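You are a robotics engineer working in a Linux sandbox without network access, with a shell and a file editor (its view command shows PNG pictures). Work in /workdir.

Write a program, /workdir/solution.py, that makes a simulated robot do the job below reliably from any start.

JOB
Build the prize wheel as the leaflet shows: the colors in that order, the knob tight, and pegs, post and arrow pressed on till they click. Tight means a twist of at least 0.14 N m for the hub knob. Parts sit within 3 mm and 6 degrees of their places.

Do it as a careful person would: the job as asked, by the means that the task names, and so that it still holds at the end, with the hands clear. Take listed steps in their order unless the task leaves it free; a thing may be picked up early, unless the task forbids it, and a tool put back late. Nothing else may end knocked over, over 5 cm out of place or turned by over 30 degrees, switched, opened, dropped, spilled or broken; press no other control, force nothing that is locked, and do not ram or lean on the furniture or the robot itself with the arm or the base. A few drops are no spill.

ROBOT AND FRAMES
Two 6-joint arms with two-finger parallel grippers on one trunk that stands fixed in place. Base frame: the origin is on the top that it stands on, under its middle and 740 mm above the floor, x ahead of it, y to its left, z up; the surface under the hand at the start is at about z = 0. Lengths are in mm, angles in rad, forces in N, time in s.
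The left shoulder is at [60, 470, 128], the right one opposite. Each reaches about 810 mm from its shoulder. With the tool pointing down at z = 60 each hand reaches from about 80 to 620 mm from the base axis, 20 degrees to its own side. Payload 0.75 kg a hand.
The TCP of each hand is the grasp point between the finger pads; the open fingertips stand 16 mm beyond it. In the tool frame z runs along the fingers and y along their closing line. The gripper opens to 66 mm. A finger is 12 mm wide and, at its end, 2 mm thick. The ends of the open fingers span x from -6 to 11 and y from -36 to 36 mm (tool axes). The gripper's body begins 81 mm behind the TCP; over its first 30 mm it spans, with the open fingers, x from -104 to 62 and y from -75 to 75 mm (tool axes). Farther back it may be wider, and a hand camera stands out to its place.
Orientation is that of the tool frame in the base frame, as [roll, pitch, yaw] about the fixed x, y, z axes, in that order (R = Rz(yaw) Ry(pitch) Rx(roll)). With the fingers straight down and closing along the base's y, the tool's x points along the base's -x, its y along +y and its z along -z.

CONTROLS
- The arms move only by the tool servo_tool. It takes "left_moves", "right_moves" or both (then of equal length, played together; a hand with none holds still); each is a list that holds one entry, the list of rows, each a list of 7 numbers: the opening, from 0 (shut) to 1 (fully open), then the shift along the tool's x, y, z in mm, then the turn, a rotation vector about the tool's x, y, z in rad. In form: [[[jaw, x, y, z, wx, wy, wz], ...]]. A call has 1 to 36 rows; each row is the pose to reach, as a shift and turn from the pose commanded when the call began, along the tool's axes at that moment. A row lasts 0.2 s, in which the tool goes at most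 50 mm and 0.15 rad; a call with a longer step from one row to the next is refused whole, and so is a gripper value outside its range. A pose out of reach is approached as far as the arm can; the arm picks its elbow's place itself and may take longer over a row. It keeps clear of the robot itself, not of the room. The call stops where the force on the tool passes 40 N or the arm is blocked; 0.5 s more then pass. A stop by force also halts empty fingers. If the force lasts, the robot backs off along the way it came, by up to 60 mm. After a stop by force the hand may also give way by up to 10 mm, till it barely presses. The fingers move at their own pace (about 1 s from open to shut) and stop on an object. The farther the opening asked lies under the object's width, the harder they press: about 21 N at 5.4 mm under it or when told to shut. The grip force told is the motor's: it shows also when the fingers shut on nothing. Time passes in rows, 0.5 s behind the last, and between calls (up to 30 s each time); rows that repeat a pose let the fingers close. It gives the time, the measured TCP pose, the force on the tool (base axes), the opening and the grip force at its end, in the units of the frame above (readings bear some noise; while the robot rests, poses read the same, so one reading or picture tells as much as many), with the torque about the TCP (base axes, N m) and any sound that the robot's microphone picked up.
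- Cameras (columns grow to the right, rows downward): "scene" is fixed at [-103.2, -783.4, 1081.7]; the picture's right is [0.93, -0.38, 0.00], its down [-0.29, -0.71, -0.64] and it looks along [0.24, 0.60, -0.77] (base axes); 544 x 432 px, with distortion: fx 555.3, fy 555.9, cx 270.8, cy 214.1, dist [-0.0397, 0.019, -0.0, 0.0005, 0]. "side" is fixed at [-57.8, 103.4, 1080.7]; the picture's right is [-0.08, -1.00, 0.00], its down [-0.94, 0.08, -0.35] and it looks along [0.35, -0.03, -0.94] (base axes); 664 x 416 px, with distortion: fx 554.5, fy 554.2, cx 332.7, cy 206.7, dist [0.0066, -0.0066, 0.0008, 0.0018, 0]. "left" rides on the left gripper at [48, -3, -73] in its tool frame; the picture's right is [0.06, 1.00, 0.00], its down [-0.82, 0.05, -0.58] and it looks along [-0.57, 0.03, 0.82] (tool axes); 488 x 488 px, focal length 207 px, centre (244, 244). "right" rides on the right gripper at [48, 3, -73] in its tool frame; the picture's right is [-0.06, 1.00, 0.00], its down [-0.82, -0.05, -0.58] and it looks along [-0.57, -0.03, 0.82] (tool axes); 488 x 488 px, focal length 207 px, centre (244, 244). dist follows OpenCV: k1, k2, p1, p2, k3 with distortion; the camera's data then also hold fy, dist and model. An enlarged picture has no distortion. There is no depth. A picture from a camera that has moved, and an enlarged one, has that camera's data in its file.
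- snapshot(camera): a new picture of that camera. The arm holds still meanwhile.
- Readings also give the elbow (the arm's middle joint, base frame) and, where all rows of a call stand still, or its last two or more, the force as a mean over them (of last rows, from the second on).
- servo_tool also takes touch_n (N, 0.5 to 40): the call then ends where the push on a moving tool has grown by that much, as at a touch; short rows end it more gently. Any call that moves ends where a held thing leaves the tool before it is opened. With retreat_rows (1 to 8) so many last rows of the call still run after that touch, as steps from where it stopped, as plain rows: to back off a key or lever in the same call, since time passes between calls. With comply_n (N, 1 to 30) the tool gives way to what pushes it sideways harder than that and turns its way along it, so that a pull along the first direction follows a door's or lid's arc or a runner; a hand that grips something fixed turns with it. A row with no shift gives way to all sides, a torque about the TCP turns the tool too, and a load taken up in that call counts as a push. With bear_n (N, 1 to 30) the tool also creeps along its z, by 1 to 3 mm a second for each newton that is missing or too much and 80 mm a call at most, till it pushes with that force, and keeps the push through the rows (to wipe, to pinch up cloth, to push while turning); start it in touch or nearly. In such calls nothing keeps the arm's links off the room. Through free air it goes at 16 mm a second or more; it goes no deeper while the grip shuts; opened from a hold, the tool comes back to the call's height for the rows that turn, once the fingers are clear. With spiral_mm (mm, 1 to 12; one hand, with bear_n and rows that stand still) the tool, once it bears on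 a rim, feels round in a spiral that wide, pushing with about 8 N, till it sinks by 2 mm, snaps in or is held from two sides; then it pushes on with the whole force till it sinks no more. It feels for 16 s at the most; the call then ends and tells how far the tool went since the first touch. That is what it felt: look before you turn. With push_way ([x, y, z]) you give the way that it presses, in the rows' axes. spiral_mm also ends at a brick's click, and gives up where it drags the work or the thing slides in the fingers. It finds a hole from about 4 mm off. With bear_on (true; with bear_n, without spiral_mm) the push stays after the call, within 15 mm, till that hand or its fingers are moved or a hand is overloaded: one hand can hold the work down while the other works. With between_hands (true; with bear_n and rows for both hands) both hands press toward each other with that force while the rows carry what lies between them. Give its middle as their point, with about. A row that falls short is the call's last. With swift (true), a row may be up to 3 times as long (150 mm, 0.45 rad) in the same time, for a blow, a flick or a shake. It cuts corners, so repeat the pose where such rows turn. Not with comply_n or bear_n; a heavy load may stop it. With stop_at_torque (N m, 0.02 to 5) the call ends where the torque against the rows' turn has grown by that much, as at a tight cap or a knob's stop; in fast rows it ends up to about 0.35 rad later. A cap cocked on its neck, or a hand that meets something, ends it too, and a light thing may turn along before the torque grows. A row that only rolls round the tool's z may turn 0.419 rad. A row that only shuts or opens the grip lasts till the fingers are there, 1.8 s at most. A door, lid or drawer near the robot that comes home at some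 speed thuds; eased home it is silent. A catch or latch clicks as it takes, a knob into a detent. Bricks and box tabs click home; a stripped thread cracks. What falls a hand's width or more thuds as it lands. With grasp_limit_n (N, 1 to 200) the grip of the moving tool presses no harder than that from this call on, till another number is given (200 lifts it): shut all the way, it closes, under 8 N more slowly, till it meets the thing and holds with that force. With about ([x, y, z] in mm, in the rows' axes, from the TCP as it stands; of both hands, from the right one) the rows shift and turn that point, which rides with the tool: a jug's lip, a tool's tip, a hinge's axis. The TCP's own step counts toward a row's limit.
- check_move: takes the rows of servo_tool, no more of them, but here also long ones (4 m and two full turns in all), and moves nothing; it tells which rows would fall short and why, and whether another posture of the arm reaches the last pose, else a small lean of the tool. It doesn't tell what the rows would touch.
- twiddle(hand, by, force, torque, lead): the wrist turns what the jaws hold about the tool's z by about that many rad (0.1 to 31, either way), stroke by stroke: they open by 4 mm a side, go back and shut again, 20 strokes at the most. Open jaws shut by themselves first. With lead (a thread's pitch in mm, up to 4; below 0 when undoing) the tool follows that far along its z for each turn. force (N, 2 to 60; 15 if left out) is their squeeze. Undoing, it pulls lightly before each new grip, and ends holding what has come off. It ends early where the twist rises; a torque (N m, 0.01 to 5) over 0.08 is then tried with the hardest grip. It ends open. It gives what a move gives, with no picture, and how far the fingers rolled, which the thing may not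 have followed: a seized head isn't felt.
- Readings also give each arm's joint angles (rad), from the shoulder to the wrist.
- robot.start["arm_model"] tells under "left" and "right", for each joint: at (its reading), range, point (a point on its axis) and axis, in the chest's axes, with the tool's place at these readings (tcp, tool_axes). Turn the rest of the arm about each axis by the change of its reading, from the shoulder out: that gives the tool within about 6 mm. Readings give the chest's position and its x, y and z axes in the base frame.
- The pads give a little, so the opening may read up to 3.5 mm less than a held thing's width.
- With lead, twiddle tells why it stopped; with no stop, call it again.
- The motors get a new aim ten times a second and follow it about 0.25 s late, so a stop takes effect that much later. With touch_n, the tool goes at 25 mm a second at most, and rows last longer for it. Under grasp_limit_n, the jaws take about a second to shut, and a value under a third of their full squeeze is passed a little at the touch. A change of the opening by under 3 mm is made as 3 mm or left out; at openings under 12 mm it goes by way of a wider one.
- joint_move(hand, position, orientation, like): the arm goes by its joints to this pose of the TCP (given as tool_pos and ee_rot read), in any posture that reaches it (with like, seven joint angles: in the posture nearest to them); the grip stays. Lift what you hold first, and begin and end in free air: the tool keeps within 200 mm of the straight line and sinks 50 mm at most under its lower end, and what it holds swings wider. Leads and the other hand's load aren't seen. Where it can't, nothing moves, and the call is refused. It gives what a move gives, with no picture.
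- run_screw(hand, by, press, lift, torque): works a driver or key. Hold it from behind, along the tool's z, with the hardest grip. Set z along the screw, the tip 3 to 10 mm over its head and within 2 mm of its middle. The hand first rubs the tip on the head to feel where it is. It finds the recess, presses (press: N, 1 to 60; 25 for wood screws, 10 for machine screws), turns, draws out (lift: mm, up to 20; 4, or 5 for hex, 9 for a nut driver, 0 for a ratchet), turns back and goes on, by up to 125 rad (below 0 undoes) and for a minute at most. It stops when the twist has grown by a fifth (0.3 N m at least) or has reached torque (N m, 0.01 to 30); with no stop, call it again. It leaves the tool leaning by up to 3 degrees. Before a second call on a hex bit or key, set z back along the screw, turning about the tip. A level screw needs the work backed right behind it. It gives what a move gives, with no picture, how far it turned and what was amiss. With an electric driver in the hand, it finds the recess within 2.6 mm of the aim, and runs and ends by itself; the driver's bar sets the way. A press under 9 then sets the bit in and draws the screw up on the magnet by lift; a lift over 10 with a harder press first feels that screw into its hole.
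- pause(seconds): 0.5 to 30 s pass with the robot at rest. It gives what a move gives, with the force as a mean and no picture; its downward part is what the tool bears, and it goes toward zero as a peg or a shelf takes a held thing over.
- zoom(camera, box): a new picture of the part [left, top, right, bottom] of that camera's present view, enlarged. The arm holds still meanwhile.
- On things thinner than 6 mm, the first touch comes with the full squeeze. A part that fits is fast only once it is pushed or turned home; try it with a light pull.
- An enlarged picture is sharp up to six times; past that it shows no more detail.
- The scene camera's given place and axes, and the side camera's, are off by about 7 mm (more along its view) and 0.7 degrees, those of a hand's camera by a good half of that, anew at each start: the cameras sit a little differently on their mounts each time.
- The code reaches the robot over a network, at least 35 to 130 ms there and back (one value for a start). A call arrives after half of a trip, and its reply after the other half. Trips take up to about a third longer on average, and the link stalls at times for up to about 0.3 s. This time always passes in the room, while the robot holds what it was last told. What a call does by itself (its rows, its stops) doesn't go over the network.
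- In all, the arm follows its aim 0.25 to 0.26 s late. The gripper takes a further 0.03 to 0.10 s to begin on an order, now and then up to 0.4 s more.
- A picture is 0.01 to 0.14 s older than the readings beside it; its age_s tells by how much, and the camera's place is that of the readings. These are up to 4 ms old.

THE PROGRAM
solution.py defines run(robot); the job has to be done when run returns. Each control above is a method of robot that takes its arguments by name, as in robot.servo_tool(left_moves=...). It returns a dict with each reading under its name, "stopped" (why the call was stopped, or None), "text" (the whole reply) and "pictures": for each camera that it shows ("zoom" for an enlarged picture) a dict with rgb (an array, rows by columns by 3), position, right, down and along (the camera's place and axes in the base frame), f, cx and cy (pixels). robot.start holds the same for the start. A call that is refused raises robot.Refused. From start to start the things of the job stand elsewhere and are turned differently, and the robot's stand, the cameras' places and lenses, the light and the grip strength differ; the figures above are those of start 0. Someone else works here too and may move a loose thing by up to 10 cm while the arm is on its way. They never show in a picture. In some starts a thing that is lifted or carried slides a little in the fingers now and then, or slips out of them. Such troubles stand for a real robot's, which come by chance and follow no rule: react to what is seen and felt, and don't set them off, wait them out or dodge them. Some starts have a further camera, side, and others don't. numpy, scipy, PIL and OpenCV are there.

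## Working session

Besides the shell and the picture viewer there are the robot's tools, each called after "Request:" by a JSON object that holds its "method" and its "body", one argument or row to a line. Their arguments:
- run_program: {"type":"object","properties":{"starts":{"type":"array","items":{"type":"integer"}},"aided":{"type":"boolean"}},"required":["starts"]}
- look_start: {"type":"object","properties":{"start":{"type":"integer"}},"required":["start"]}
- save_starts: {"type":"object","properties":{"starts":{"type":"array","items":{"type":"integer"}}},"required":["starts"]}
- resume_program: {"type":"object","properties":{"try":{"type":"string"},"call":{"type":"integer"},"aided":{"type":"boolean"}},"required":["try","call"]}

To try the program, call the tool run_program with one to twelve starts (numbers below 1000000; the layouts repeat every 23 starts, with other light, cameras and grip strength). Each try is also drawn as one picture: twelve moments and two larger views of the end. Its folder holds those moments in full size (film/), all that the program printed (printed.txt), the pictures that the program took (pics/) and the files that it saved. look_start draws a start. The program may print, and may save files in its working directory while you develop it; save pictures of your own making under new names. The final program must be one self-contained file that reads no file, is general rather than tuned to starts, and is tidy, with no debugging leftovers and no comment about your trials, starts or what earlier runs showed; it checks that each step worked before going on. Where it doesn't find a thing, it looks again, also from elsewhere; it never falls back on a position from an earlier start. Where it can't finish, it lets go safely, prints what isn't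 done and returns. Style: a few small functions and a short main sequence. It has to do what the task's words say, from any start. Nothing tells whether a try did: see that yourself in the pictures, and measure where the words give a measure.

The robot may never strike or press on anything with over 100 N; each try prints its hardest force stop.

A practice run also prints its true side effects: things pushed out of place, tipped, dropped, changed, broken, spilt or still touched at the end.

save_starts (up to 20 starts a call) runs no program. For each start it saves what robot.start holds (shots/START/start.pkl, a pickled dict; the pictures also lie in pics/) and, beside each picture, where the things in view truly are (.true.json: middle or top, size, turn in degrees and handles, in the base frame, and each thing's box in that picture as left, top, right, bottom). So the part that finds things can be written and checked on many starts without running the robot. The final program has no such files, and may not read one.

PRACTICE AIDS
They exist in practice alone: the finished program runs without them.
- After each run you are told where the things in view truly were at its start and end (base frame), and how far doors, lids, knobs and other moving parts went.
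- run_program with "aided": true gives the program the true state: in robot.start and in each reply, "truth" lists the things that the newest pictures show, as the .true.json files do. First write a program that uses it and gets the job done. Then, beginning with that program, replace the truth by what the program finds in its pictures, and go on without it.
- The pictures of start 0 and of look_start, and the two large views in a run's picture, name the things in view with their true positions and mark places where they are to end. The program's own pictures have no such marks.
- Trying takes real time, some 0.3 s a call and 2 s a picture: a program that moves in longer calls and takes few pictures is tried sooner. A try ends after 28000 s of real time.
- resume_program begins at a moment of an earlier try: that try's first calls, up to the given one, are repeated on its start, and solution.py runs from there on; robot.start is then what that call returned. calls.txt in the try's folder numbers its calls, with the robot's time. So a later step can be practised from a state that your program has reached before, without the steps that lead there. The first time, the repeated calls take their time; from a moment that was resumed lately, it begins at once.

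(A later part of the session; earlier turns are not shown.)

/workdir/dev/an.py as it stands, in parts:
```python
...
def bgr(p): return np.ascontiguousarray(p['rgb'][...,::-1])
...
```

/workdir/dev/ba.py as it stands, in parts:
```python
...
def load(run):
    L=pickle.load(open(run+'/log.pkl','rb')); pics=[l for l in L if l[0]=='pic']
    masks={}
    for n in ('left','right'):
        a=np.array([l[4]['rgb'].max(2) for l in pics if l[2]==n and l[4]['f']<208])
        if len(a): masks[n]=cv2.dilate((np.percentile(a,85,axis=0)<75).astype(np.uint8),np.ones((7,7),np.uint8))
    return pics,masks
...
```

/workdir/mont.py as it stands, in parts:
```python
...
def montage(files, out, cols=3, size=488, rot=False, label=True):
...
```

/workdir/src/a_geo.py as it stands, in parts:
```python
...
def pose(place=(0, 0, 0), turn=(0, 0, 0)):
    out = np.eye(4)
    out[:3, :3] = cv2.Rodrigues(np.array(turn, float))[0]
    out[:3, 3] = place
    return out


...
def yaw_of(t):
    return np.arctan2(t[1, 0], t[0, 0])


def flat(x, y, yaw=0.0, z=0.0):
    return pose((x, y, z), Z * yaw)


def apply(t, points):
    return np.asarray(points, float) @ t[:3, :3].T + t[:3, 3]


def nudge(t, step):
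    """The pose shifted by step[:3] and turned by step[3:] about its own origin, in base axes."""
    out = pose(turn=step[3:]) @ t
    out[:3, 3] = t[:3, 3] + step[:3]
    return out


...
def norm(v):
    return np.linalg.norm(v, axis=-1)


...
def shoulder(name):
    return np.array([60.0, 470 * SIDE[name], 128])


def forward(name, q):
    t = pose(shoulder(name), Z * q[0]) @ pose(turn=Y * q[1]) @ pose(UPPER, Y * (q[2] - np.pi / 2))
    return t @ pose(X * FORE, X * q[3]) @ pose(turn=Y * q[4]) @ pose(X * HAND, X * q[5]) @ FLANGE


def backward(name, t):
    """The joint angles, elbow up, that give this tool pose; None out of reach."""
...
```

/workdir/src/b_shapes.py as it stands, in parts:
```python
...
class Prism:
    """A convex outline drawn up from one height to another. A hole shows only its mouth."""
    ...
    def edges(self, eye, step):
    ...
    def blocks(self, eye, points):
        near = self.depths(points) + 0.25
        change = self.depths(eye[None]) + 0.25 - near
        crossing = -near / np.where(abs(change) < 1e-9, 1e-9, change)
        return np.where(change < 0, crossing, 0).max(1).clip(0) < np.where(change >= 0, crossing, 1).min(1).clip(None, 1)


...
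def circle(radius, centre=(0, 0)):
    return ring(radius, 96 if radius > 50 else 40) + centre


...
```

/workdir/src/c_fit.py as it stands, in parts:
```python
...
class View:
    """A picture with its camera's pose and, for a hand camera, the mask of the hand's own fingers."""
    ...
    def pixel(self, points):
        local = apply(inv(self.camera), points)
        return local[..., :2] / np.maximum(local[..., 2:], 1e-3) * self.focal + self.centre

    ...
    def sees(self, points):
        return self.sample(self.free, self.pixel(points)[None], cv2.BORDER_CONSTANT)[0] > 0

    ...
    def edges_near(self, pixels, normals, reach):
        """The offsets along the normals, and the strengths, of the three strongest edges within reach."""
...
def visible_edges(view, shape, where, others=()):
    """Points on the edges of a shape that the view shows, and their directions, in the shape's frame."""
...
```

```bash
cd /workdir; cat dev/base.py dev/e5.py dev/an.py mont.py
```

```text
import numpy as np, cv2, pickle, time
from scipy.spatial.transform import Rotation as Rot
np.set_printoptions(precision=2, suppress=True, linewidth=200)
def rv(v): return Rot.from_rotvec(v).as_matrix()
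def tov(R): return Rot.from_matrix(R).as_rotvec()
def rpy(a): return Rot.from_euler('xyz', a).as_matrix()
def Rz(a): return rv([0,0,a])
def Ry(a): return rv([0,a,0])
def Rx(a): return rv([a,0,0])
DOWN=np.diag([-1.,1,-1])
LOG=[]
class Arm:
    def __init__(s, robot, name):
        s.robot, s.name = robot, name
        s.take(robot.start); s.jaw=min(1,s.width/66)
        s.cp, s.cR = s.p.copy(), s.R.copy()
    def take(s, r):
        n=s.name; s.r=r
        s.p=np.array(r[n+'_tool_pos']); s.R=rpy(r[n+'_ee_rot']); s.q=np.array(r[n+'_joint angles']); s.f=np.array(r[n+'_force']); s.width=r[n+'_gripper_width']
    def rows(s, rows, **k):
        r=s.robot.servo_tool(**{s.name+'_moves':[[[float(x) for x in w] for w in rows]]}, **k); s.take(r)
        LOG.append(('servo',s.name,rows[-1],k,{a:b for a,b in r.items() if a!='pictures'}))
        return r
    def cmd(s, p, R, jaw=None, step=30, rstep=0.12, hold=0, **k):
        if jaw is not None: s.jaw=jaw
        while True:
            d=s.cR.T@(np.array(p)-s.cp); w=tov(s.cR.T@R)
            n=int(max(1,np.ceil(np.linalg.norm(d)/step),np.ceil(np.linalg.norm(w)/rstep))); m=min(n,36-hold)
            rows=[[s.jaw,*(d*i/n),*(w*i/n)] for i in list(range(1,m+1))+[m]*hold]
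            r=s.rows(rows, **k)
            s.cp=s.cp+s.cR@d*m/n; s.cR=s.cR@rv(w*m/n)
            if r['stopped'] or m==n: return r
    def snap(s, cam=None, box=None, tag=''):
        cam=cam or s.name
        r=s.robot.zoom(camera=cam,box=[int(b) for b in box]) if box is not None else s.robot.snapshot(camera=cam)
        p=r['pictures']['zoom' if box is not None else cam]
        LOG.append(('pic',s.name,cam,tag,dict(p),{a:b for a,b in s.r.items() if a!='pictures'},r.get('truth')))
        return p
def save(): pickle.dump(LOG,open('log.pkl','wb'))
SIDE={'left':1,'right':-1}
TOOL=np.array([[0,0,1.],[0,1,0],[-1,0,0]])
UP=np.array([60.,0,300]); FORE=300.; HAND=199.7
def shoulder(n): return np.array([60.,470*SIDE[n],128])
def q6(n,q7):
    s=-SIDE[n]; return np.array([s*q7[0],q7[1],q7[3],s*q7[4],q7[5],s*q7[6]])
def fk(n,q,jac=False):
    p=shoulder(n); R=np.eye(3); P=[];A=[]
    for ax,ang,link in ((2,q[0],[0,0,0]),(1,q[1],UP),(1,q[2]-np.pi/2,[FORE,0,0]),(0,q[3],[0,0,0]),(1,q[4],[HAND,0,0]),(0,q[5],[0,0,0])):
        P.append(p);A.append(R[:,ax]); R=R@rv(np.eye(3)[ax]*ang); p=p+R@link
    if jac: return p,R@TOOL,np.array([np.r_[np.cross(a,p-o),a] for a,o in zip(A,P)]).T
    return p,R@TOOL
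LIM=np.array([[-3.054,3.054],[-1.815,1.221],[0.035,3.106],[-3.054,3.054],[-1.832,2.199],[-3.054,3.054]])
def ik(n,p,R):
    w=np.asarray(p)-R[:,2]*HAND-shoulder(n); a=np.arctan2(w[1],w[0]); r=np.hypot(w[0],w[1]); d=np.hypot(r,w[2]); u=np.linalg.norm(UP)
    if d>u+FORE-0.01: return None
    el=np.arctan2(w[2],r); e1=el+np.arccos((u*u+d*d-FORE**2)/(2*u*d)); e2=el-np.arccos((FORE**2+d*d-u*u)/(2*FORE*d))
    q2=np.arctan2(UP[2],UP[0])-e1; q3=np.pi/2-q2-e2
    M=(Rz(a)@Ry(-e2)).T@R@TOOL.T
    q5=np.arccos(np.clip(M[0,0],-1,1)); q4=np.arctan2(M[1,0],-M[2,0]); q6_=np.arctan2(M[0,1],M[0,2])
    return np.array([a,q2,q3,q4,q5,q6_])
def ok(q,m=0.05): return q is not None and bool(np.all(q>LIM[:,0]+m) and np.all(q<LIM[:,1]-m))
MOUNT={'left':(rv([-0.4903,-0.4619,1.4598]),np.array([47.7,-2.9,-72.6])),'right':(rv([-0.4697,-0.4979,1.5746]),np.array([47.7,2.9,-72.6]))}
def safe(n,p,Rm,zmin=70):
    q=ik(n,p,Rm)
    if not ok(q,0.25) or q[2]<0.35 or q[4]<0.3: return False
    pts=np.array([[x,y,z] for x in(-135,65) for y in(-80,80) for z in (-81,-160)]+[[0,0,16]])@Rm.T+p
    return pts[:,2].min()>zmin and np.all(pts[:,0]<535+0.4*pts[:,2]) and np.all((pts[:,0]>90)|(abs(pts[:,1])>120)) and np.all(np.hypot(pts[:,0]-60,abs(pts[:,1])-470)>100)
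def look_pose(n,target,dist,yaw,tilt,roll=0,up=0.45):
    Rm=Rz(yaw)@DOWN@Ry(tilt)@Rx(roll)
    d=Rm@Ry(up)@np.array([-0.574,0,0.819])
    return np.array(target,float)-d*dist-Rm@np.array([48,0,-73.]),Rm
def jgo(A,p,Rm):
    q0=ik(A.name,A.cp,A.cR); q1=ik(A.name,p,Rm); n=int(np.ceil(max(abs(q1-q0).max()/0.075,4)))
    P=[fk(A.name,q0+(q1-q0)*i/n) for i in range(1,n+1)]
    P=[(a+[0,0,40*np.sin(np.pi*(i+1)/n)*(ik(A.name,a+[0,0,45],b) is not None)],b) for i,(a,b) in enumerate(P)]+[P[-1]]*4
    for k in range(0,len(P),20):
        c=P[k:k+20]; A.rows([[A.jaw,*(A.cR.T@(a-A.cp)),*tov(A.cR.T@b)] for a,b in c]); A.cp,A.cR=c[-1]
def zoom_at(A,p,X,size):
    M=np.array([p['right'],p['down'],p['along']]); c=M@(np.array(X)-p['position']); u=c[:2]/c[2]*207+244; h=max(41,size/c[2]*207/2)
    u=np.clip(u,h,488-h); return A.snap(box=[u[0]-h,u[1]-h,u[0]+h,u[1]+h],tag='zoom')
def run(robot):
    L,R=Arm(robot,'left'),Arm(robot,'right')
    T={t['name']:np.array(t['centre']) for t in robot.start['truth']}
    print(T)
    rng=np.random.default_rng(1)
    R.cmd([300,-420,280],DOWN)
    b=T['wheel base']
    jobs=[('base',b*[1,1,0],260,0)]*8+[('axle',b+[0,37,10],170,90)]*2+[('disc',T['prize wheel disc'],240,0)]*2+[('hub',T['prize wheel disc'],150,110)]*2+[('stud',T['prize wheel disc']+[-60,-70,0],150,90)]*2+[('bearing',T['thrust bearing'],160,70)]*3+[('knob',T['hub knob'],160,70)]*3
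    jobs+=[('post',POST,180,100)]*3+[('arrow',ARROW,170,110)]*3+[('peg',PEG,150,50)]*3
    for A,jobs in ((L,jobs),(R,[('base',b*[1,1,0],260,0)]*6+[('socket',b+[0,-100,-10],160,70)]*3+[('wedge',T['orange wedge'],160,120)]*2)):
        for i,(nm,c,dist,size) in enumerate(jobs):
            for k in range(4000):
                p,Rm=look_pose(A.name,c,dist*rng.uniform(.95,1.1+k/3000),rng.uniform(-3.14,3.14),[0,-0.6,0.3,-0.3][(i+k//1500)%4],rng.choice([0,0.3,-0.3]),0.35)
                if safe(A.name,p,Rm): break
            else: print('no',nm); continue
            jgo(A,p,Rm)
            pic=A.snap(tag=nm)
            if size: zoom_at(A,pic,c,size)
        jgo(A,np.array([300,420*SIDE[A.name],280.]),DOWN)
    for A in (L,R):
        for jaw in (1,0.6,0.3,0):
            A.cmd(A.cp,A.cR,jaw=jaw,hold=3); A.snap(tag='finger'); A.snap(box=[144,140,344,340],tag='fingerzoom')
    save()
import sys; sys.path.insert(0,'/workdir'); sys.path.insert(0,'/workdir/dev')
from base import *
from mont import montage
def camR(p): 
    M=np.array([p['right'],p['down'],p['along']]).T; u,_,v=np.linalg.svd(M); return u@v
def proj(p,X,R=None,t=None):
    R=camR(p) if R is None else R; t=p['position'] if t is None else t
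    c=(np.asarray(X,float)-t)@R
    return c[...,:2]/c[...,2:]*p['f']+[p['cx'],p['cy']]
def bgr(p): return np.ascontiguousarray(p['rgb'][...,::-1])
COL=[(0,0,255),(0,160,0),(255,0,0),(0,160,200),(200,0,200),(120,120,0),(0,0,0)]
def plot(series,title='',size=450,xl=None,yl=None,dots=True):
    im=np.full((size,size,3),255,np.uint8)
    xs=np.concatenate([s[0] for s in series]); ys=np.concatenate([s[1] for s in series])
    xl=xl or (xs.min(),xs.max()+1e-9); yl=yl or (ys.min(),ys.max()+1e-9)
    f=lambda x,y:np.int32(np.c_[30+(np.array(x)-xl[0])/(xl[1]-xl[0])*(size-40),size-20-(np.array(y)-yl[0])/(yl[1]-yl[0])*(size-40)])
    for a,lim in ((0,xl),(1,yl)):
        st=10**np.floor(np.log10((lim[1]-lim[0])/2.5)); st*=1 if (lim[1]-lim[0])/st<12 else 2
        for v in np.arange(np.ceil(lim[0]/st)*st,lim[1],st):
            P=f([v,v],yl) if a==0 else f(xl,[v,v]); cv2.polylines(im,[P],False,(150,150,150) if abs(v)<1e-9 else (225,225,225))
            cv2.putText(im,'%g'%round(v,4),(P[0][0]-8,size-5) if a==0 else (0,P[0][1]+4),0,0.35,(0,0,0))
    for k,s in enumerate(series):
        P=f(*s[:2]); cv2.polylines(im,[P],False,COL[k%7],1,cv2.LINE_AA)
        if dots:
            for u in P: cv2.circle(im,tuple(u),2,COL[k%7],-1)
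    cv2.putText(im,title,(35,14),0,0.45,(0,0,0)); return im
import sys, cv2, numpy as np
def montage(files, out, cols=3, size=488, rot=False, label=True):
    ims=[]
    for f in files:
        im=cv2.imread(f) if isinstance(f,str) else f
        if rot: im=im[::-1,::-1]
        s=size/max(im.shape[:2]); im=cv2.resize(im,None,fx=s,fy=s,interpolation=cv2.INTER_AREA if s<1 else cv2.INTER_CUBIC)
        c=np.zeros((size,size,3),np.uint8); c[:im.shape[0],:im.shape[1]]=im[:size,:size]
        if label and isinstance(f,str): cv2.putText(c,'/'.join(f.split('/')[-3:]).replace('/pics','')[-40:],(3,12),0,0.42,(0,255,255),1)
        ims.append(c)
    while len(ims)%cols: ims.append(np.zeros_like(ims[0]))
    cv2.imwrite(out,np.vstack([np.hstack(ims[i:i+cols]) for i in range(0,len(ims),cols)]))
if __name__=='__main__':
    import argparse
    a=argparse.ArgumentParser(); a.add_argument('out'); a.add_argument('files',nargs='+'); a.add_argument('-c',type=int,default=3); a.add_argument('-s',type=int,default=488); a.add_argument('-r',action='store_true')
    a=a.parse_args(); montage(a.files,a.out,a.c,a.s,a.r)
```

```bash
cd /workdir; cat dev/km2.py | head -80; python3 - <<'E'
import pickle
L=pickle.load(open('runs/008_start4/log.pkl','rb'))
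P=[l for l in L if l[0]=='pic']
for i,l in enumerate(P): print(i,l[1],l[3],end='; ')
for t in P[0][6]: print(t)
E
```

```text
from an import *
from scipy.optimize import least_squares
np.set_printoptions(precision=2)
def grav(n,q):
    p,R,J=fk(n,q,True); w=p-R[:,2]*HAND; s=shoulder(n); e=s+Rz(q[0])@Ry(q[1])@UP
    A=J[3:].T; O=[s,s,e,w,w,w]; tau=np.zeros(6)
    for m,c,k in ((0.8,(s+e)/2,2),(0.7,(e+w)/2,3),(0.9,w+R[:,2]*80-R[:,0]*10,6)):
        for j in range(k): tau[j]+=A[j]@np.cross(c-O[j],[0,0,-m*9.81])/1000
    return tau
def model(n,d,z,use):
    q=d['q']; qq=q+z['off']*0.01+z['comp']*0.01*d['g']+z['gain']*0.01*(q-d['qm'])+z['back']*0.01*d['dir']+z['sin']*.01*np.sin(q)+z['cos']*.01*np.cos(q)+z['play']*.01*np.tanh(d['g']/0.05)
    p,R=fk(n,qq); p=p+R@z['tcp']; B=rv(z['brot']*0.01); p=B@(p-shoulder(n))+shoulder(n)+z['bpos']; R=B@R
    return R@d['Rm']@rv(z['crot']*0.01), p+R@(d['tm']+z['cpos'])
SZ=dict(off=6,comp=6,gain=6,back=6,sin=6,cos=6,play=6,tcp=3,brot=3,bpos=3,crot=3,cpos=3)
def fit(n,D,use,show=True):
    def un(x):
        z={k:np.zeros(v) for k,v in SZ.items()}; i=0
        for k in use: z[k]=x[i:i+SZ[k]]; i+=SZ[k]
        return z
    def errs(x):
        z=un(x); E=[]
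        for d in D:
            R,t=model(n,d,z,use); E.append(np.r_[tov(d['Rc'].T@R)*200,d['Rc'].T@(t-d['tc'])])
        return np.array(E)
    W=np.array([d['W'] for d in D])
    s=least_squares(lambda x:np.r_[np.einsum('nij,nj->ni',W,errs(x)).ravel(),x*0.1],np.zeros(sum(SZ[k] for k in use)),loss='soft_l1')
    E=errs(s.x); 
    print(use,'cost %.1f'%s.cost,'med rot deg',np.median(abs(E[:,:3]),0)/200*57.3,'pos',np.median(abs(E[:,3:]),0))
    if show: print('     ',{k:un(s.x)[k] for k in use})
    return E
for run in sys.argv[1:]:
  C=pickle.load(open(run+'/cams.pkl','rb'))
  for n in ('left','right'):
    print(run,n); D=[]; last=None
    for nm,r,p,(Rc,tc),sd,H in C:
        if nm!=n: continue
        Rt=camR(p)@MOUNT[n][0].T; pt=p['position']-Rt@MOUNT[n][1]; q=ik(n,pt,Rt); dr=np.sign(q-last) if last is not None else q*0; last=q
        if sd.max()>0.6: continue
        cov=np.linalg.inv(H)*0.4**2+np.eye(6)*0.2**2
        D.append(dict(q=q,g=grav(n,q),dir=dr,Rm=Rt.T@camR(p),tm=Rt.T@(p['position']-pt),Rc=Rc,tc=tc,W=np.linalg.cholesky(np.linalg.inv(cov)).T))
    for d in D: d['qm']=np.mean([e['q'] for e in D],0)
    print(len(D),np.mean([d['tm'] for d in D],0),np.std([d['tm'] for d in D],0))
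    b=['off','crot','cpos','bpos','brot']
    fit(n,D,b,0); fit(n,D,b+['comp'],0); fit(n,D,b+['back'],0); fit(n,D,b+['gain'],1);fit(n,D,b+['play'],0); fit(n,D,b+['sin','cos'],0);E=fit(n,D,b,0)
    if run[-1]=='0' and n=='right':
        for d,e in zip(D,E): print(np.degrees(d['q']).round().astype(int),e)
0 left base; 1 left base; 2 left base; 3 left base; 4 left base; 5 left base; 6 left base; 7 left base; 8 left axle; 9 left zoom; 10 left axle; 11 left zoom; 12 left disc; 13 left disc; 14 left hub; 15 left zoom; 16 left hub; 17 left zoom; 18 left stud; 19 left zoom; 20 left stud; 21 left zoom; 22 left bearing; 23 left zoom; 24 left bearing; 25 left zoom; 26 left bearing; 27 left zoom; 28 left knob; 29 left zoom; 30 left knob; 31 left zoom; 32 left knob; 33 left zoom; 34 left post; 35 left zoom; 36 left post; 37 left zoom; 38 left post; 39 left zoom; 40 left arrow; 41 left zoom; 42 left arrow; 43 left zoom; 44 left arrow; 45 left zoom; 46 left peg; 47 left zoom; 48 left peg; 49 left zoom; 50 left peg; 51 left zoom; 52 right base; 53 right base; 54 right base; 55 right base; 56 right base; 57 right base; 58 right socket; 59 right zoom; 60 right socket; 61 right zoom; 62 right socket; 63 right zoom; 64 right wedge; 65 right zoom; 66 right wedge; 67 right zoom; 68 left finger; 69 left fingerzoom; 70 left finger; 71 left fingerzoom; 72 left finger; 73 left fingerzoom; 74 left finger; 75 left fingerzoom; 76 right finger; 77 right fingerzoom; 78 right finger; 79 right fingerzoom; 80 right finger; 81 right fingerzoom; 82 right finger; 83 right fingerzoom; {'name': 'wheel base', 'centre': [340.0, 47.0, 37.0], 'size': [245.0, 170.0, 73.0], 'yaw': -90.0, 'tilt': 0, 'foot_top_z': [0.0, 73.0]}
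{'name': 'thrust bearing', 'centre': [114.0, 198.0, 6.0], 'size': [32.0, 32.0, 12.0], 'yaw': -34.0, 'tilt': 0, 'foot_top_z': [0.0, 12.0]}
{'name': 'prize wheel disc', 'centre': [481.0, 421.0, 15.0], 'size': [204.0, 204.0, 30.0], 'yaw': -63.0, 'tilt': 0, 'foot_top_z': [0.0, 30.0]}
{'name': 'red wedge', 'centre': [126.0, -304.0, 7.0], 'size': [81.0, 51.0, 14.0], 'yaw': 180.0, 'tilt': 0, 'foot_top_z': [0.0, 14.0]}
{'name': 'blue wedge', 'centre': [415.0, -174.0, 7.0], 'size': [81.0, 51.0, 14.0], 'yaw': -135.0, 'tilt': 0, 'foot_top_z': [0.0, 14.0]}
{'name': 'yellow wedge', 'centre': [83.0, -79.0, 7.0], 'size': [81.0, 51.0, 14.0], 'yaw': 93.0, 'tilt': 0, 'foot_top_z': [0.0, 14.0]}
{'name': 'purple wedge', 'centre': [252.0, -341.0, 7.0], 'size': [81.0, 51.0, 14.0], 'yaw': -177.0, 'tilt': 0, 'foot_top_z': [0.0, 14.0]}
{'name': 'orange wedge', 'centre': [291.0, -191.0, 7.0], 'size': [81.0, 51.0, 14.0], 'yaw': -87.0, 'tilt': 0, 'foot_top_z': [0.0, 14.0]}
{'name': 'green wedge', 'centre': [542.0, -285.0, 7.0], 'size': [81.0, 51.0, 14.0], 'yaw': -135.0, 'tilt': 0, 'foot_top_z': [0.0, 14.0]}
{'name': 'wheel peg', 'centre': [308.0, 404.0, 7.0], 'size': [13.0, 13.0, 22.0], 'yaw': -43.0, 'tilt': 90, 'foot_top_z': [0.0, 13.0]}
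{'name': 'wheel peg', 'centre': [269.0, 283.0, 7.0], 'size': [13.0, 13.0, 22.0], 'yaw': -106.0, 'tilt': 90, 'foot_top_z': [0.0, 13.0]}
{'name': 'wheel peg', 'centre': [181.0, -10.0, 7.0], 'size': [13.0, 13.0, 22.0], 'yaw': -32.0, 'tilt': 90, 'foot_top_z': [0.0, 13.0]}
{'name': 'wheel peg', 'centre': [341.0, -118.0, 7.0], 'size': [13.0, 13.0, 22.0], 'yaw': -75.0, 'tilt': 90, 'foot_top_z': [0.0, 13.0]}
{'name': 'wheel peg', 'centre': [235.0, 223.0, 7.0], 'size': [13.0, 13.0, 22.0], 'yaw': 86.0, 'tilt': 90, 'foot_top_z': [0.0, 13.0]}
{'name': 'wheel peg', 'centre': [227.0, 1.0, 7.0], 'size': [13.0, 13.0, 22.0], 'yaw': -83.0, 'tilt': 90, 'foot_top_z': [0.0, 13.0]}
{'name': 'hub knob', 'centre': [94.0, 276.0, 11.0], 'size': [34.0, 34.0, 22.0], 'yaw': -82.0, 'tilt': 0, 'foot_top_z': [0.0, 22.0]}
```

```bash
cd /workdir; python3 - <<'E'
import sys; sys.path.insert(0,'dev')
from an import *
L=pickle.load(open('runs/008_start4/log.pkl','rb'))
P=[l for l in L if l[0]=='pic']
montage([bgr(P[i][4]) for i in (0,1,2,3,12,13,52,53)],'tmp/a.png',4,488)
E
```

```text
(no output)
```

View /workdir/tmp/a.png

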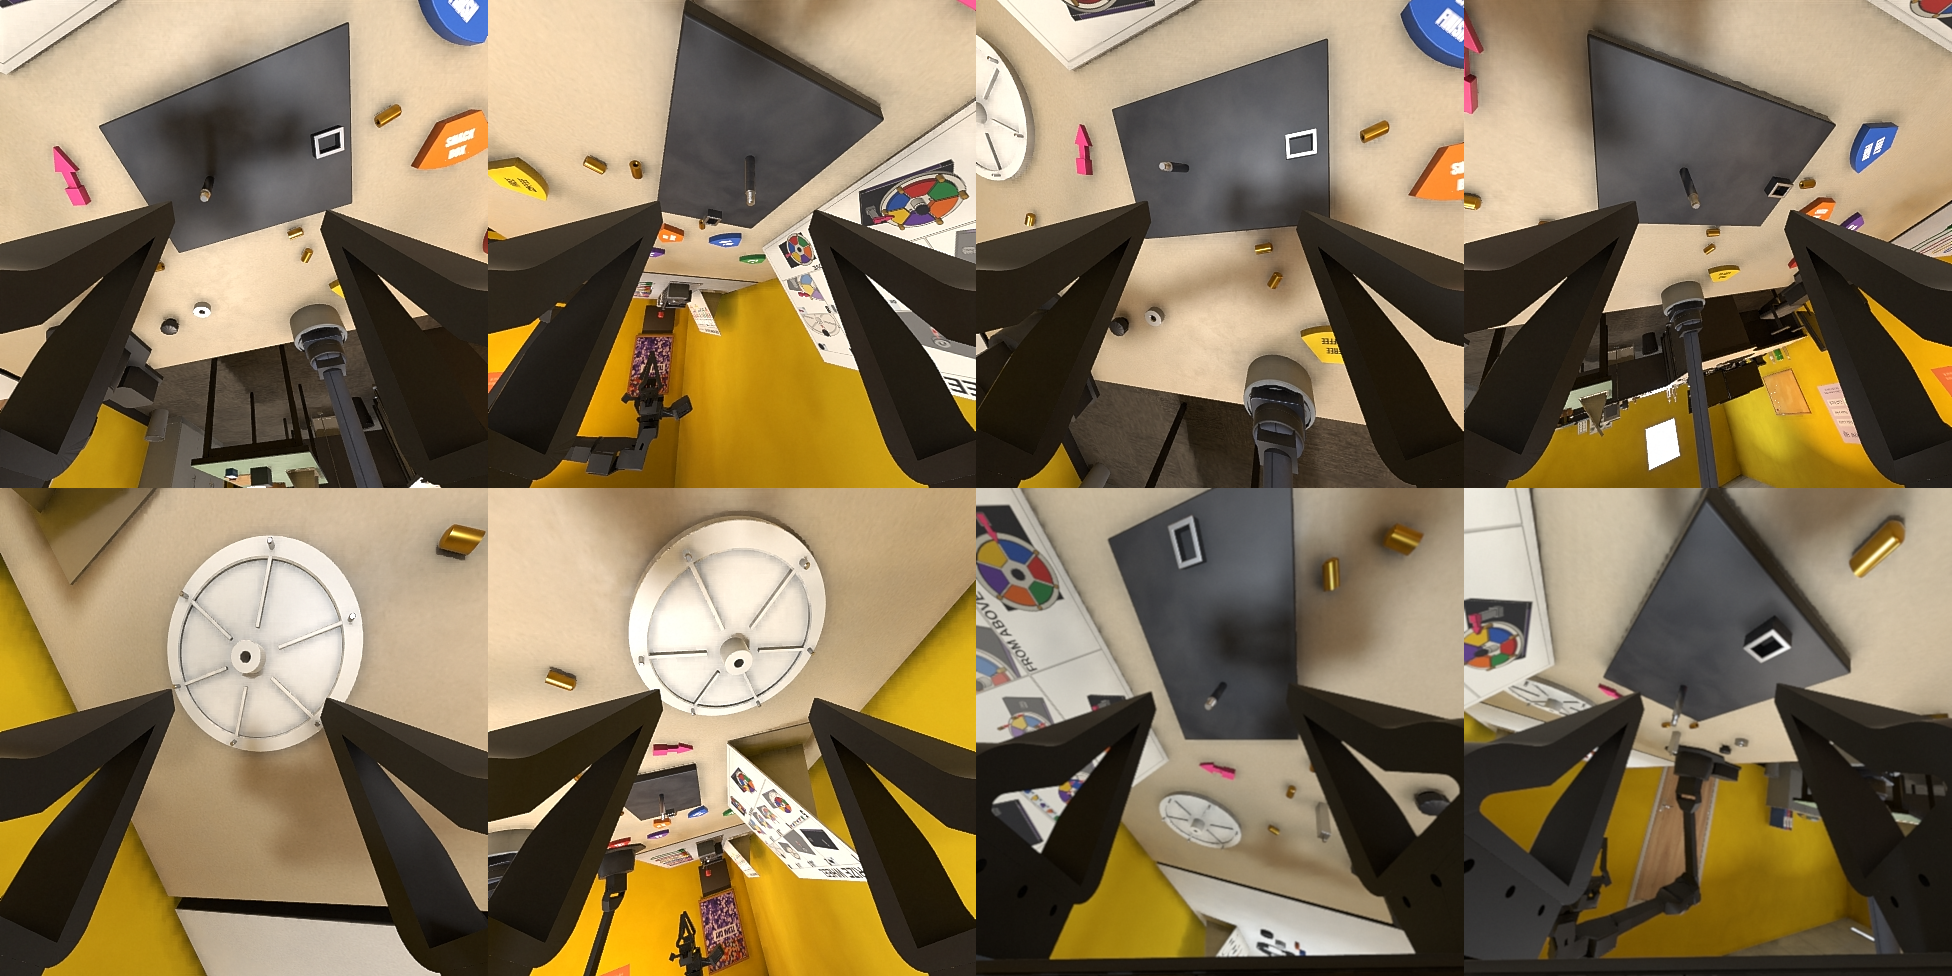

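```bash
cd /workdir; mkdir -p lab; cat > lab/lib.py <<'E'
"""offline helpers: loads src as one namespace"""
import sys, glob, pickle, os
sys.path.insert(0,'/workdir')
for _f in sorted(glob.glob('/workdir/src/*.py')):
    exec(compile(open(_f).read(),_f,'exec'),globals())
from mont import montage
np.set_printoptions(precision=2, suppress=True, linewidth=200)
def draw(view, items, scale=2, crop=None, col=(0,0,255)):
    im=cv2.resize(np.ascontiguousarray(view.rgb[...,::-1]),None,fx=scale,fy=scale,interpolation=cv2.INTER_CUBIC)
    P=[]
    for shape,where,*o in items:
        p,_=visible_edges(view,shape,where,*o)
        if not len(p): continue
        px=view.pixel(apply(where,p))*scale; P.append(px)
        for u in px: cv2.circle(im,tuple(np.int32((u-0.5)*16)),14,col,-1,cv2.LINE_AA,4)
    if crop and P:
        P=np.concatenate(P); c=(P.min(0)+P.max(0))/2; h=(P.max(0)-P.min(0)).max()/2+crop
        im=cv2.getRectSubPix(im,(int(2*h),int(2*h)),tuple(c))
    return im
E
cat > src/d_model.py <<'E'


# ---------------------------------------------------------------- where an arm truly is

class Model:
    """An arm's errors: joint offsets, sag of shoulder and elbow, the place of its foot and of its camera."""

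    SPREAD = np.repeat([0.035, 0.012, 4.0, 0.008, 4.0, 0.009], [6, 2, 3, 3, 3, 3])

    def __init__(self, name):
        self.name, self.errors = name, np.zeros(len(self.SPREAD))

    @property
    def mount(self):
        return nudge(CAMERA[self.name], self.errors[14:])

    def tool(self, q):
        q = q + self.errors[:6] + np.r_[0, self.errors[6:8] * (q[1:3] - (0.4, 1.0)), 0, 0, 0]
        return self.foot() @ forward(self.name, q)

    def foot(self):
        return pose(shoulder(self.name) + self.errors[8:11], self.errors[11:14]) @ pose(-shoulder(self.name))

    def joints(self, tool):
        """The joint readings at which the tool truly has this pose; None out of reach."""
        q = backward(self.name, inv(self.foot()) @ tool)
        if q is not None:
            q = q - self.errors[:6]
            q[1:3] = (q[1:3] + self.errors[6:8] * (0.4, 1.0)) / (1 + self.errors[6:8])
        return q
E
cat > lab/g1.py <<'E'
from lib import *
L=pickle.load(open('/workdir/runs/008_start4/log.pkl','rb'))
P=[l for l in L if l[0]=='pic']
def mk(i):
    l=P[i]; v=View(l[4]); n=l[1]
    v.name=n; v.q=backward(n,v.camera@inv(CAMERA[n])); v.tag=l[3]
    if l[3]!='zoom' and l[3]!='fingerzoom':
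        cv2.fillPoly(v.free,[np.array([[0,230],[180,192],[180,235],[60,488],[0,488]]),np.array([[488,255],[305,188],[305,235],[410,488],[488,488]])],0)
    return v
V=[mk(i) for i in range(len(P))]
def basef(t=17.5,L=245,W=170): return [Prism(box(L,W),0,t)]
if __name__=='__main__':
    B=flat(340,47,-np.pi/2); ims=[]
    for i in list(range(8))+list(range(52,58)):
        v=V[i]; f=fit([v],basef(),B,[10,10,10,.05,.05,.05],25)
        print(i,f.count,round(f.share,2),gap(B,f.pose)*[1,1,1,57,57,57]); ims.append(draw(v,[(basef(),f.pose)],1))
    montage(ims,'/workdir/tmp/a.png',5,390)
E
cd lab; time python3 g1.py
```

```text
0 109 1.0 [ 6.77  0.63  5.46  0.92 -0.91  3.63]
1 106 0.78 [ 2.24  1.14 -2.93  1.45  0.55  2.65]
2 99 1.0 [ 5.45 -2.55  8.52 -0.86 -1.73  3.44]
3 139 0.93 [ 5.95  5.59  0.67  2.18 -0.    2.81]
4 100 1.0 [ 9.62  7.09  5.19  1.29 -0.86  3.55]
5 142 0.89 [ 6.89  3.96 -0.87  3.28  0.43  2.57]
6 109 1.0 [ 2.37 -0.95  7.34 -0.91 -1.02  2.99]
7 118 0.95 [5.46 6.48 3.1  0.51 0.03 2.72]
52 127 1.0 [ 2.22 -5.3  -8.96 -0.78 -0.21 -1.36]
53 143 0.75 [-0.35 -0.48 -3.27 -0.96 -1.09 -0.99]
54 109 1.0 [ 0.16 -2.86 -9.8  -0.24  0.75 -1.16]
55 155 1.0 [  2.19  -1.77 -10.29  -0.82   0.15  -1.49]
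56 129 1.0 [  0.87  -3.93 -10.03  -0.3    0.39  -1.31]
57 149 0.84 [-3.64  0.89 -6.78 -1.12  0.11 -0.78]
real	0m3.408s
user	0m2.551s
sys	0m0.815s
```

```bash
cd /workdir; cat > lab/g2.py <<'E'
from g1 import *
from scipy.optimize import least_squares
def rot(o,a): return o@np.array([[np.cos(a),np.sin(a)],[-np.sin(a),np.cos(a)]])
def base(p):
    s=(p['sx'],0); a=(p['ax'],0)
    return [Prism(box(p['L'],p['W']),0,p['t']),Prism(circle(p['ar'],a),p['t'],p['ah']),Prism(circle(p['tr'],a),p['ah'],p['th'],foot=False),
      Prism(box(p['sl'],p['sw'],s),p['t'],p['sh']),Prism(box(p['hl'],p['hw'],s),p['t'],p['sh'],hole=True)]
def disc(p):
    S=[Prism(circle(p['R']),0,p['rim'],hides=False),Prism(circle(p['R']),0,p['fl']-0.01,foot=False),Prism(circle(p['Ri']),p['fl'],p['rim'],hole=True),Prism(circle(p['hr']),p['fl'],p['hh']),Prism(circle(p['br']),0,p['hh'],hole=True)]
    S[1].edges=lambda e,s:(np.zeros((0,3)),np.zeros((0,3)))
    for k in range(6):
        a=k*np.pi/3
        S.append(Prism(rot(box(p['Ri']-p['r0'],p['rw'],((p['Ri']+p['r0'])/2,0)),a),p['fl'],p['rh']))
        S.append(Prism(rot(circle(p['str'],(p['stR'],0)),a),p['rim'],p['sth']))
    return S
def bearing(p): return [Prism(circle(p['R']),0,p['h']),Prism(circle(p['r']),0,p['h'],hole=True)]
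def knob(p): return [Prism(circle(p['R']),p['l'],p['h'])]
def post(p): return [Prism(box(p['l'],p['w']),0,p['h']),Prism(box(p['tl'],p['tw']),p['h'],p['th'])]
def arrow(p): return [Prism(box(p['bl'],p['bw']),0,p['bh']),Prism(box(p['x1']-p['bl']/2,p['sw'],((p['x1']+p['bl']/2)/2,0)),0,p['h']),Prism([[p['x1'],-p['hw']/2],[p['x2'],0],[p['x1'],p['hw']/2]],0,p['h'])]
def wedge(p):
    a=np.pi/6-np.arcsin(p['g']/p['R']); w=p['x']*np.tan(np.pi/6)-p['g']/np.cos(np.pi/6); t=np.linspace(-a,a,13)
    return [Prism(np.r_[[[p['x'],-w]],np.c_[np.cos(t),np.sin(t)]*p['R'],[[p['x'],w]]]-[59,0],0,p['h'])]
M={n:Model(n) for n in ('left','right')}
def cam(v): m=M[v.name]; return m.tool(v.q)@m.mount
def solve(O,arms=True,iters=4,reach=4,quiet=False):
    """O: list of dict(f,p,free,pose,views,six)"""
    for it in range(iters):
        H=[]; 
        def getx(): 
            return np.concatenate([m.errors for m in M.values()]+[np.r_[o['pose'],[o['p'][k] for k in o['free']]] for o in O])
        x0=getx(); N=len(x0); i0=40; D=[]
        for o in O:
            S=o['f'](o['p']); W=flat(*o['pose'])
            for i in o['views']:
                v=V[i]; v.camera=cam(v); eye=apply(inv(W),v.eye); step=max(0.5,4*norm(eye)/v.focal)
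                pts,ways=(np.concatenate(a) for a in zip(*(q.edges(eye,step) for q in S)))
                seen=v.sees(apply(W,pts))
                for q in S:
                    if q.hides: seen&=~q.blocks(eye,pts)
                dP=[]
                for k in o['free']:
                    p2=np.concatenate([q.edges(eye,step)[0] for q in o['f']({**o['p'],k:o['p'][k]+1e-5})])
                    dP.append((p2-pts)[seen]/1e-5 if p2.shape==pts.shape else 0*pts[seen])
                pts,ways=pts[seen],ways[seen]
                if not len(pts): continue
                px=v.pixel(apply(W,pts)); nn=(v.pixel(apply(W,pts+ways*.1))-px)[:,::-1]*[1,-1]; nn/=norm(nn)[:,None]+1e-9
                w=max(2,reach*0.6**it*v.focal/norm(eye)); off,st=v.edges_near(px,nn,w)
                wt=np.clip(st/6-.3,0,1)*np.sqrt(st/(st[:,:1]+1e-6))/(1+(off/(w/2))**2)**2; k=np.arange(len(pts)),wt.argmax(1)
                good=st[k]>3
                D.append((v,i0,pts[good],np.array(dP).reshape(-1,len(pts),3)[:,good],(px+nn*off[k][:,None])[good],nn[good],i))
            i0+=3+len(o['free'])
        def res(x,split=False):
            M['left'].errors,M['right'].errors=x[:20],x[20:40]; R=[]
            for v,i0,pts,dP,tg,nn,i in D:
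                v.camera=cam(v); p=pts+np.tensordot((x-x0)[i0+3:i0+3+len(dP)],dP,1) if len(dP) else pts
                R.append(((v.pixel(apply(flat(*x[i0:i0+3]),p))-tg)*nn).sum(1)/max(1,v.focal/600))
            if split: return R
            return np.concatenate(R+[x[:40]/np.tile(Model.SPREAD,2)*0.5,(x-x0)[40:]*0.02])
        idx=np.arange(0 if arms else 40,N)
        def full(y): x=x0.copy(); x[idx]=y; return x
        s=least_squares(lambda y:res(full(y)),x0[idx],loss='cauchy',f_scale=max(0.5,2*0.6**it),x_scale='jac',max_nfev=12); x=full(s.x); R=res(x,True); i0=40
        for o in O:
            o['pose']=x[i0:i0+3]
            for j,k in enumerate(o['free']): o['p'][k]=round(float(x[i0+3+j]),3)
            i0+=3+len(o['free'])
    if not quiet:
        print(' '.join('%d:%.2f'%(d[-1],np.median(abs(r))) for d,r in zip(D,R) if len(r)))
        for o in O: print(o['f'].__name__,o['pose']*[1,1,57.3],{k:round(v,1) for k,v in o['p'].items()})
def coarse(S):
    """pose-level BA: S list of (view idx, key, measured world pose, camera used)"""
    keys=sorted({s[1] for s in S}); p0={s[1]:[s[2][0,3],s[2][1,3],yaw_of(s[2])] for s in S}
    def res(x):
        M['left'].errors,M['right'].errors=x[:20],x[20:40]
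        return np.concatenate([gap(cam(V[i])@inv(c)@w,flat(*x[40+3*keys.index(k):][:3]))*[1,1,1,100,100,100] for i,k,w,c in S]+[x[:40]/np.tile(Model.SPREAD,2)])
    s=least_squares(res,np.r_[np.zeros(40),np.concatenate([p0[k] for k in keys])],loss='soft_l1',x_scale='jac'); r=res(s.x)
    print(r[:-40].reshape(-1,6)); return {k:s.x[40+3*j:][:3] for j,k in enumerate(keys)}
def show(O,cols=5,size=390,only=None):
    ims=[]
    for o in O:
        for i in o['views']:
            if only and i not in only: continue
            V[i].camera=cam(V[i]); ims.append(draw(V[i],[(o['f'](o['p']),flat(*o['pose']))],2,30))
    montage(ims,'/workdir/tmp/a.png',cols,size)
def keep(O): pickle.dump(([m.errors for m in M.values()],[{k:v for k,v in o.items() if k!='f'}|{'f':o['f'].__name__} for o in O]),open('/workdir/tmp/g.pkl','wb'))
def load():
    e,O=pickle.load(open('/workdir/tmp/g.pkl','rb')); M['left'].errors,M['right'].errors=e
    for v in V: v.camera=cam(v)
    return [o|{'f':globals()[o['f']]} for o in O]
if __name__=='__main__':
    B=flat(340,47,-np.pi/2); S=[]
    for i in list(range(8))+list(range(52,58)):
        f=fit([V[i]],basef(),B,[10,10,10,.05,.05,.05],25); S.append((i,'b',f.pose,V[i].camera.copy()))
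    b=coarse(S)['b']
    O=[dict(f=base,p=dict(L=245,W=170,t=17.5,ax=-37,ar=6,ah=60,tr=4,th=73,sx=100,sl=28,sw=22,hl=20,hw=14,sh=32),free=['t'],pose=b,views=list(range(8))+list(range(52,58)))]
    solve(O,reach=2); O[0]['views']+=[8,9,10,11,58,59,60,61,62,63]; keep(O); show(O,4,480,[0,8,9,10,11,58,59,60,61,62,63,52])
E
cd lab; time python3 g2.py
```

```text
[[-0.49  0.32  0.01 -0.12 -0.17  0.02]
 [-0.55  6.7   1.15 -0.97  0.73 -0.89]
 [-0.1   0.53  0.1   0.24 -0.39  0.25]
 [ 0.25 -0.48 -0.31 -0.22  0.5  -0.04]
 [ 0.03 -0.69 -0.31 -0.04 -0.62 -0.  ]
 [-0.23 -0.13  0.25 -0.4  -0.47  0.18]
 [ 1.03 -0.46 -0.09  0.38  0.25 -0.03]
 [ 0.26 -0.12 -0.42  0.27 -0.1   0.02]
 [-0.22  0.27 -0.25 -0.14  0.16  0.16]
 [-0.65  1.74 -2.84  0.41  2.44 -0.27]
 [ 0.17  0.21 -0.12  0.1  -0.41  0.18]
 [ 0.05 -0.35  1.01  0.14 -0.01  0.2 ]
 [-0.2  -0.4   0.13  0.06  0.03  0.39]
 [ 1.1  -1.08  0.52  0.37  0.14 -0.39]]
0:0.40 1:0.24 2:0.28 3:0.40 4:0.19 5:0.33 6:0.27 7:0.29 52:0.26 53:0.46 54:0.30 55:0.38 56:0.31 57:0.39
base [338.18  44.57 -90.01] {'L': 245, 'W': 170, 't': 17.1, 'ax': -37, 'ar': 6, 'ah': 60, 'tr': 4, 'th': 73, 'sx': 100, 'sl': 28, 'sw': 22, 'hl': 20, 'hw': 14, 'sh': 32}
real	0m16.109s
user	0m18.473s
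sys	0m0.891s
```

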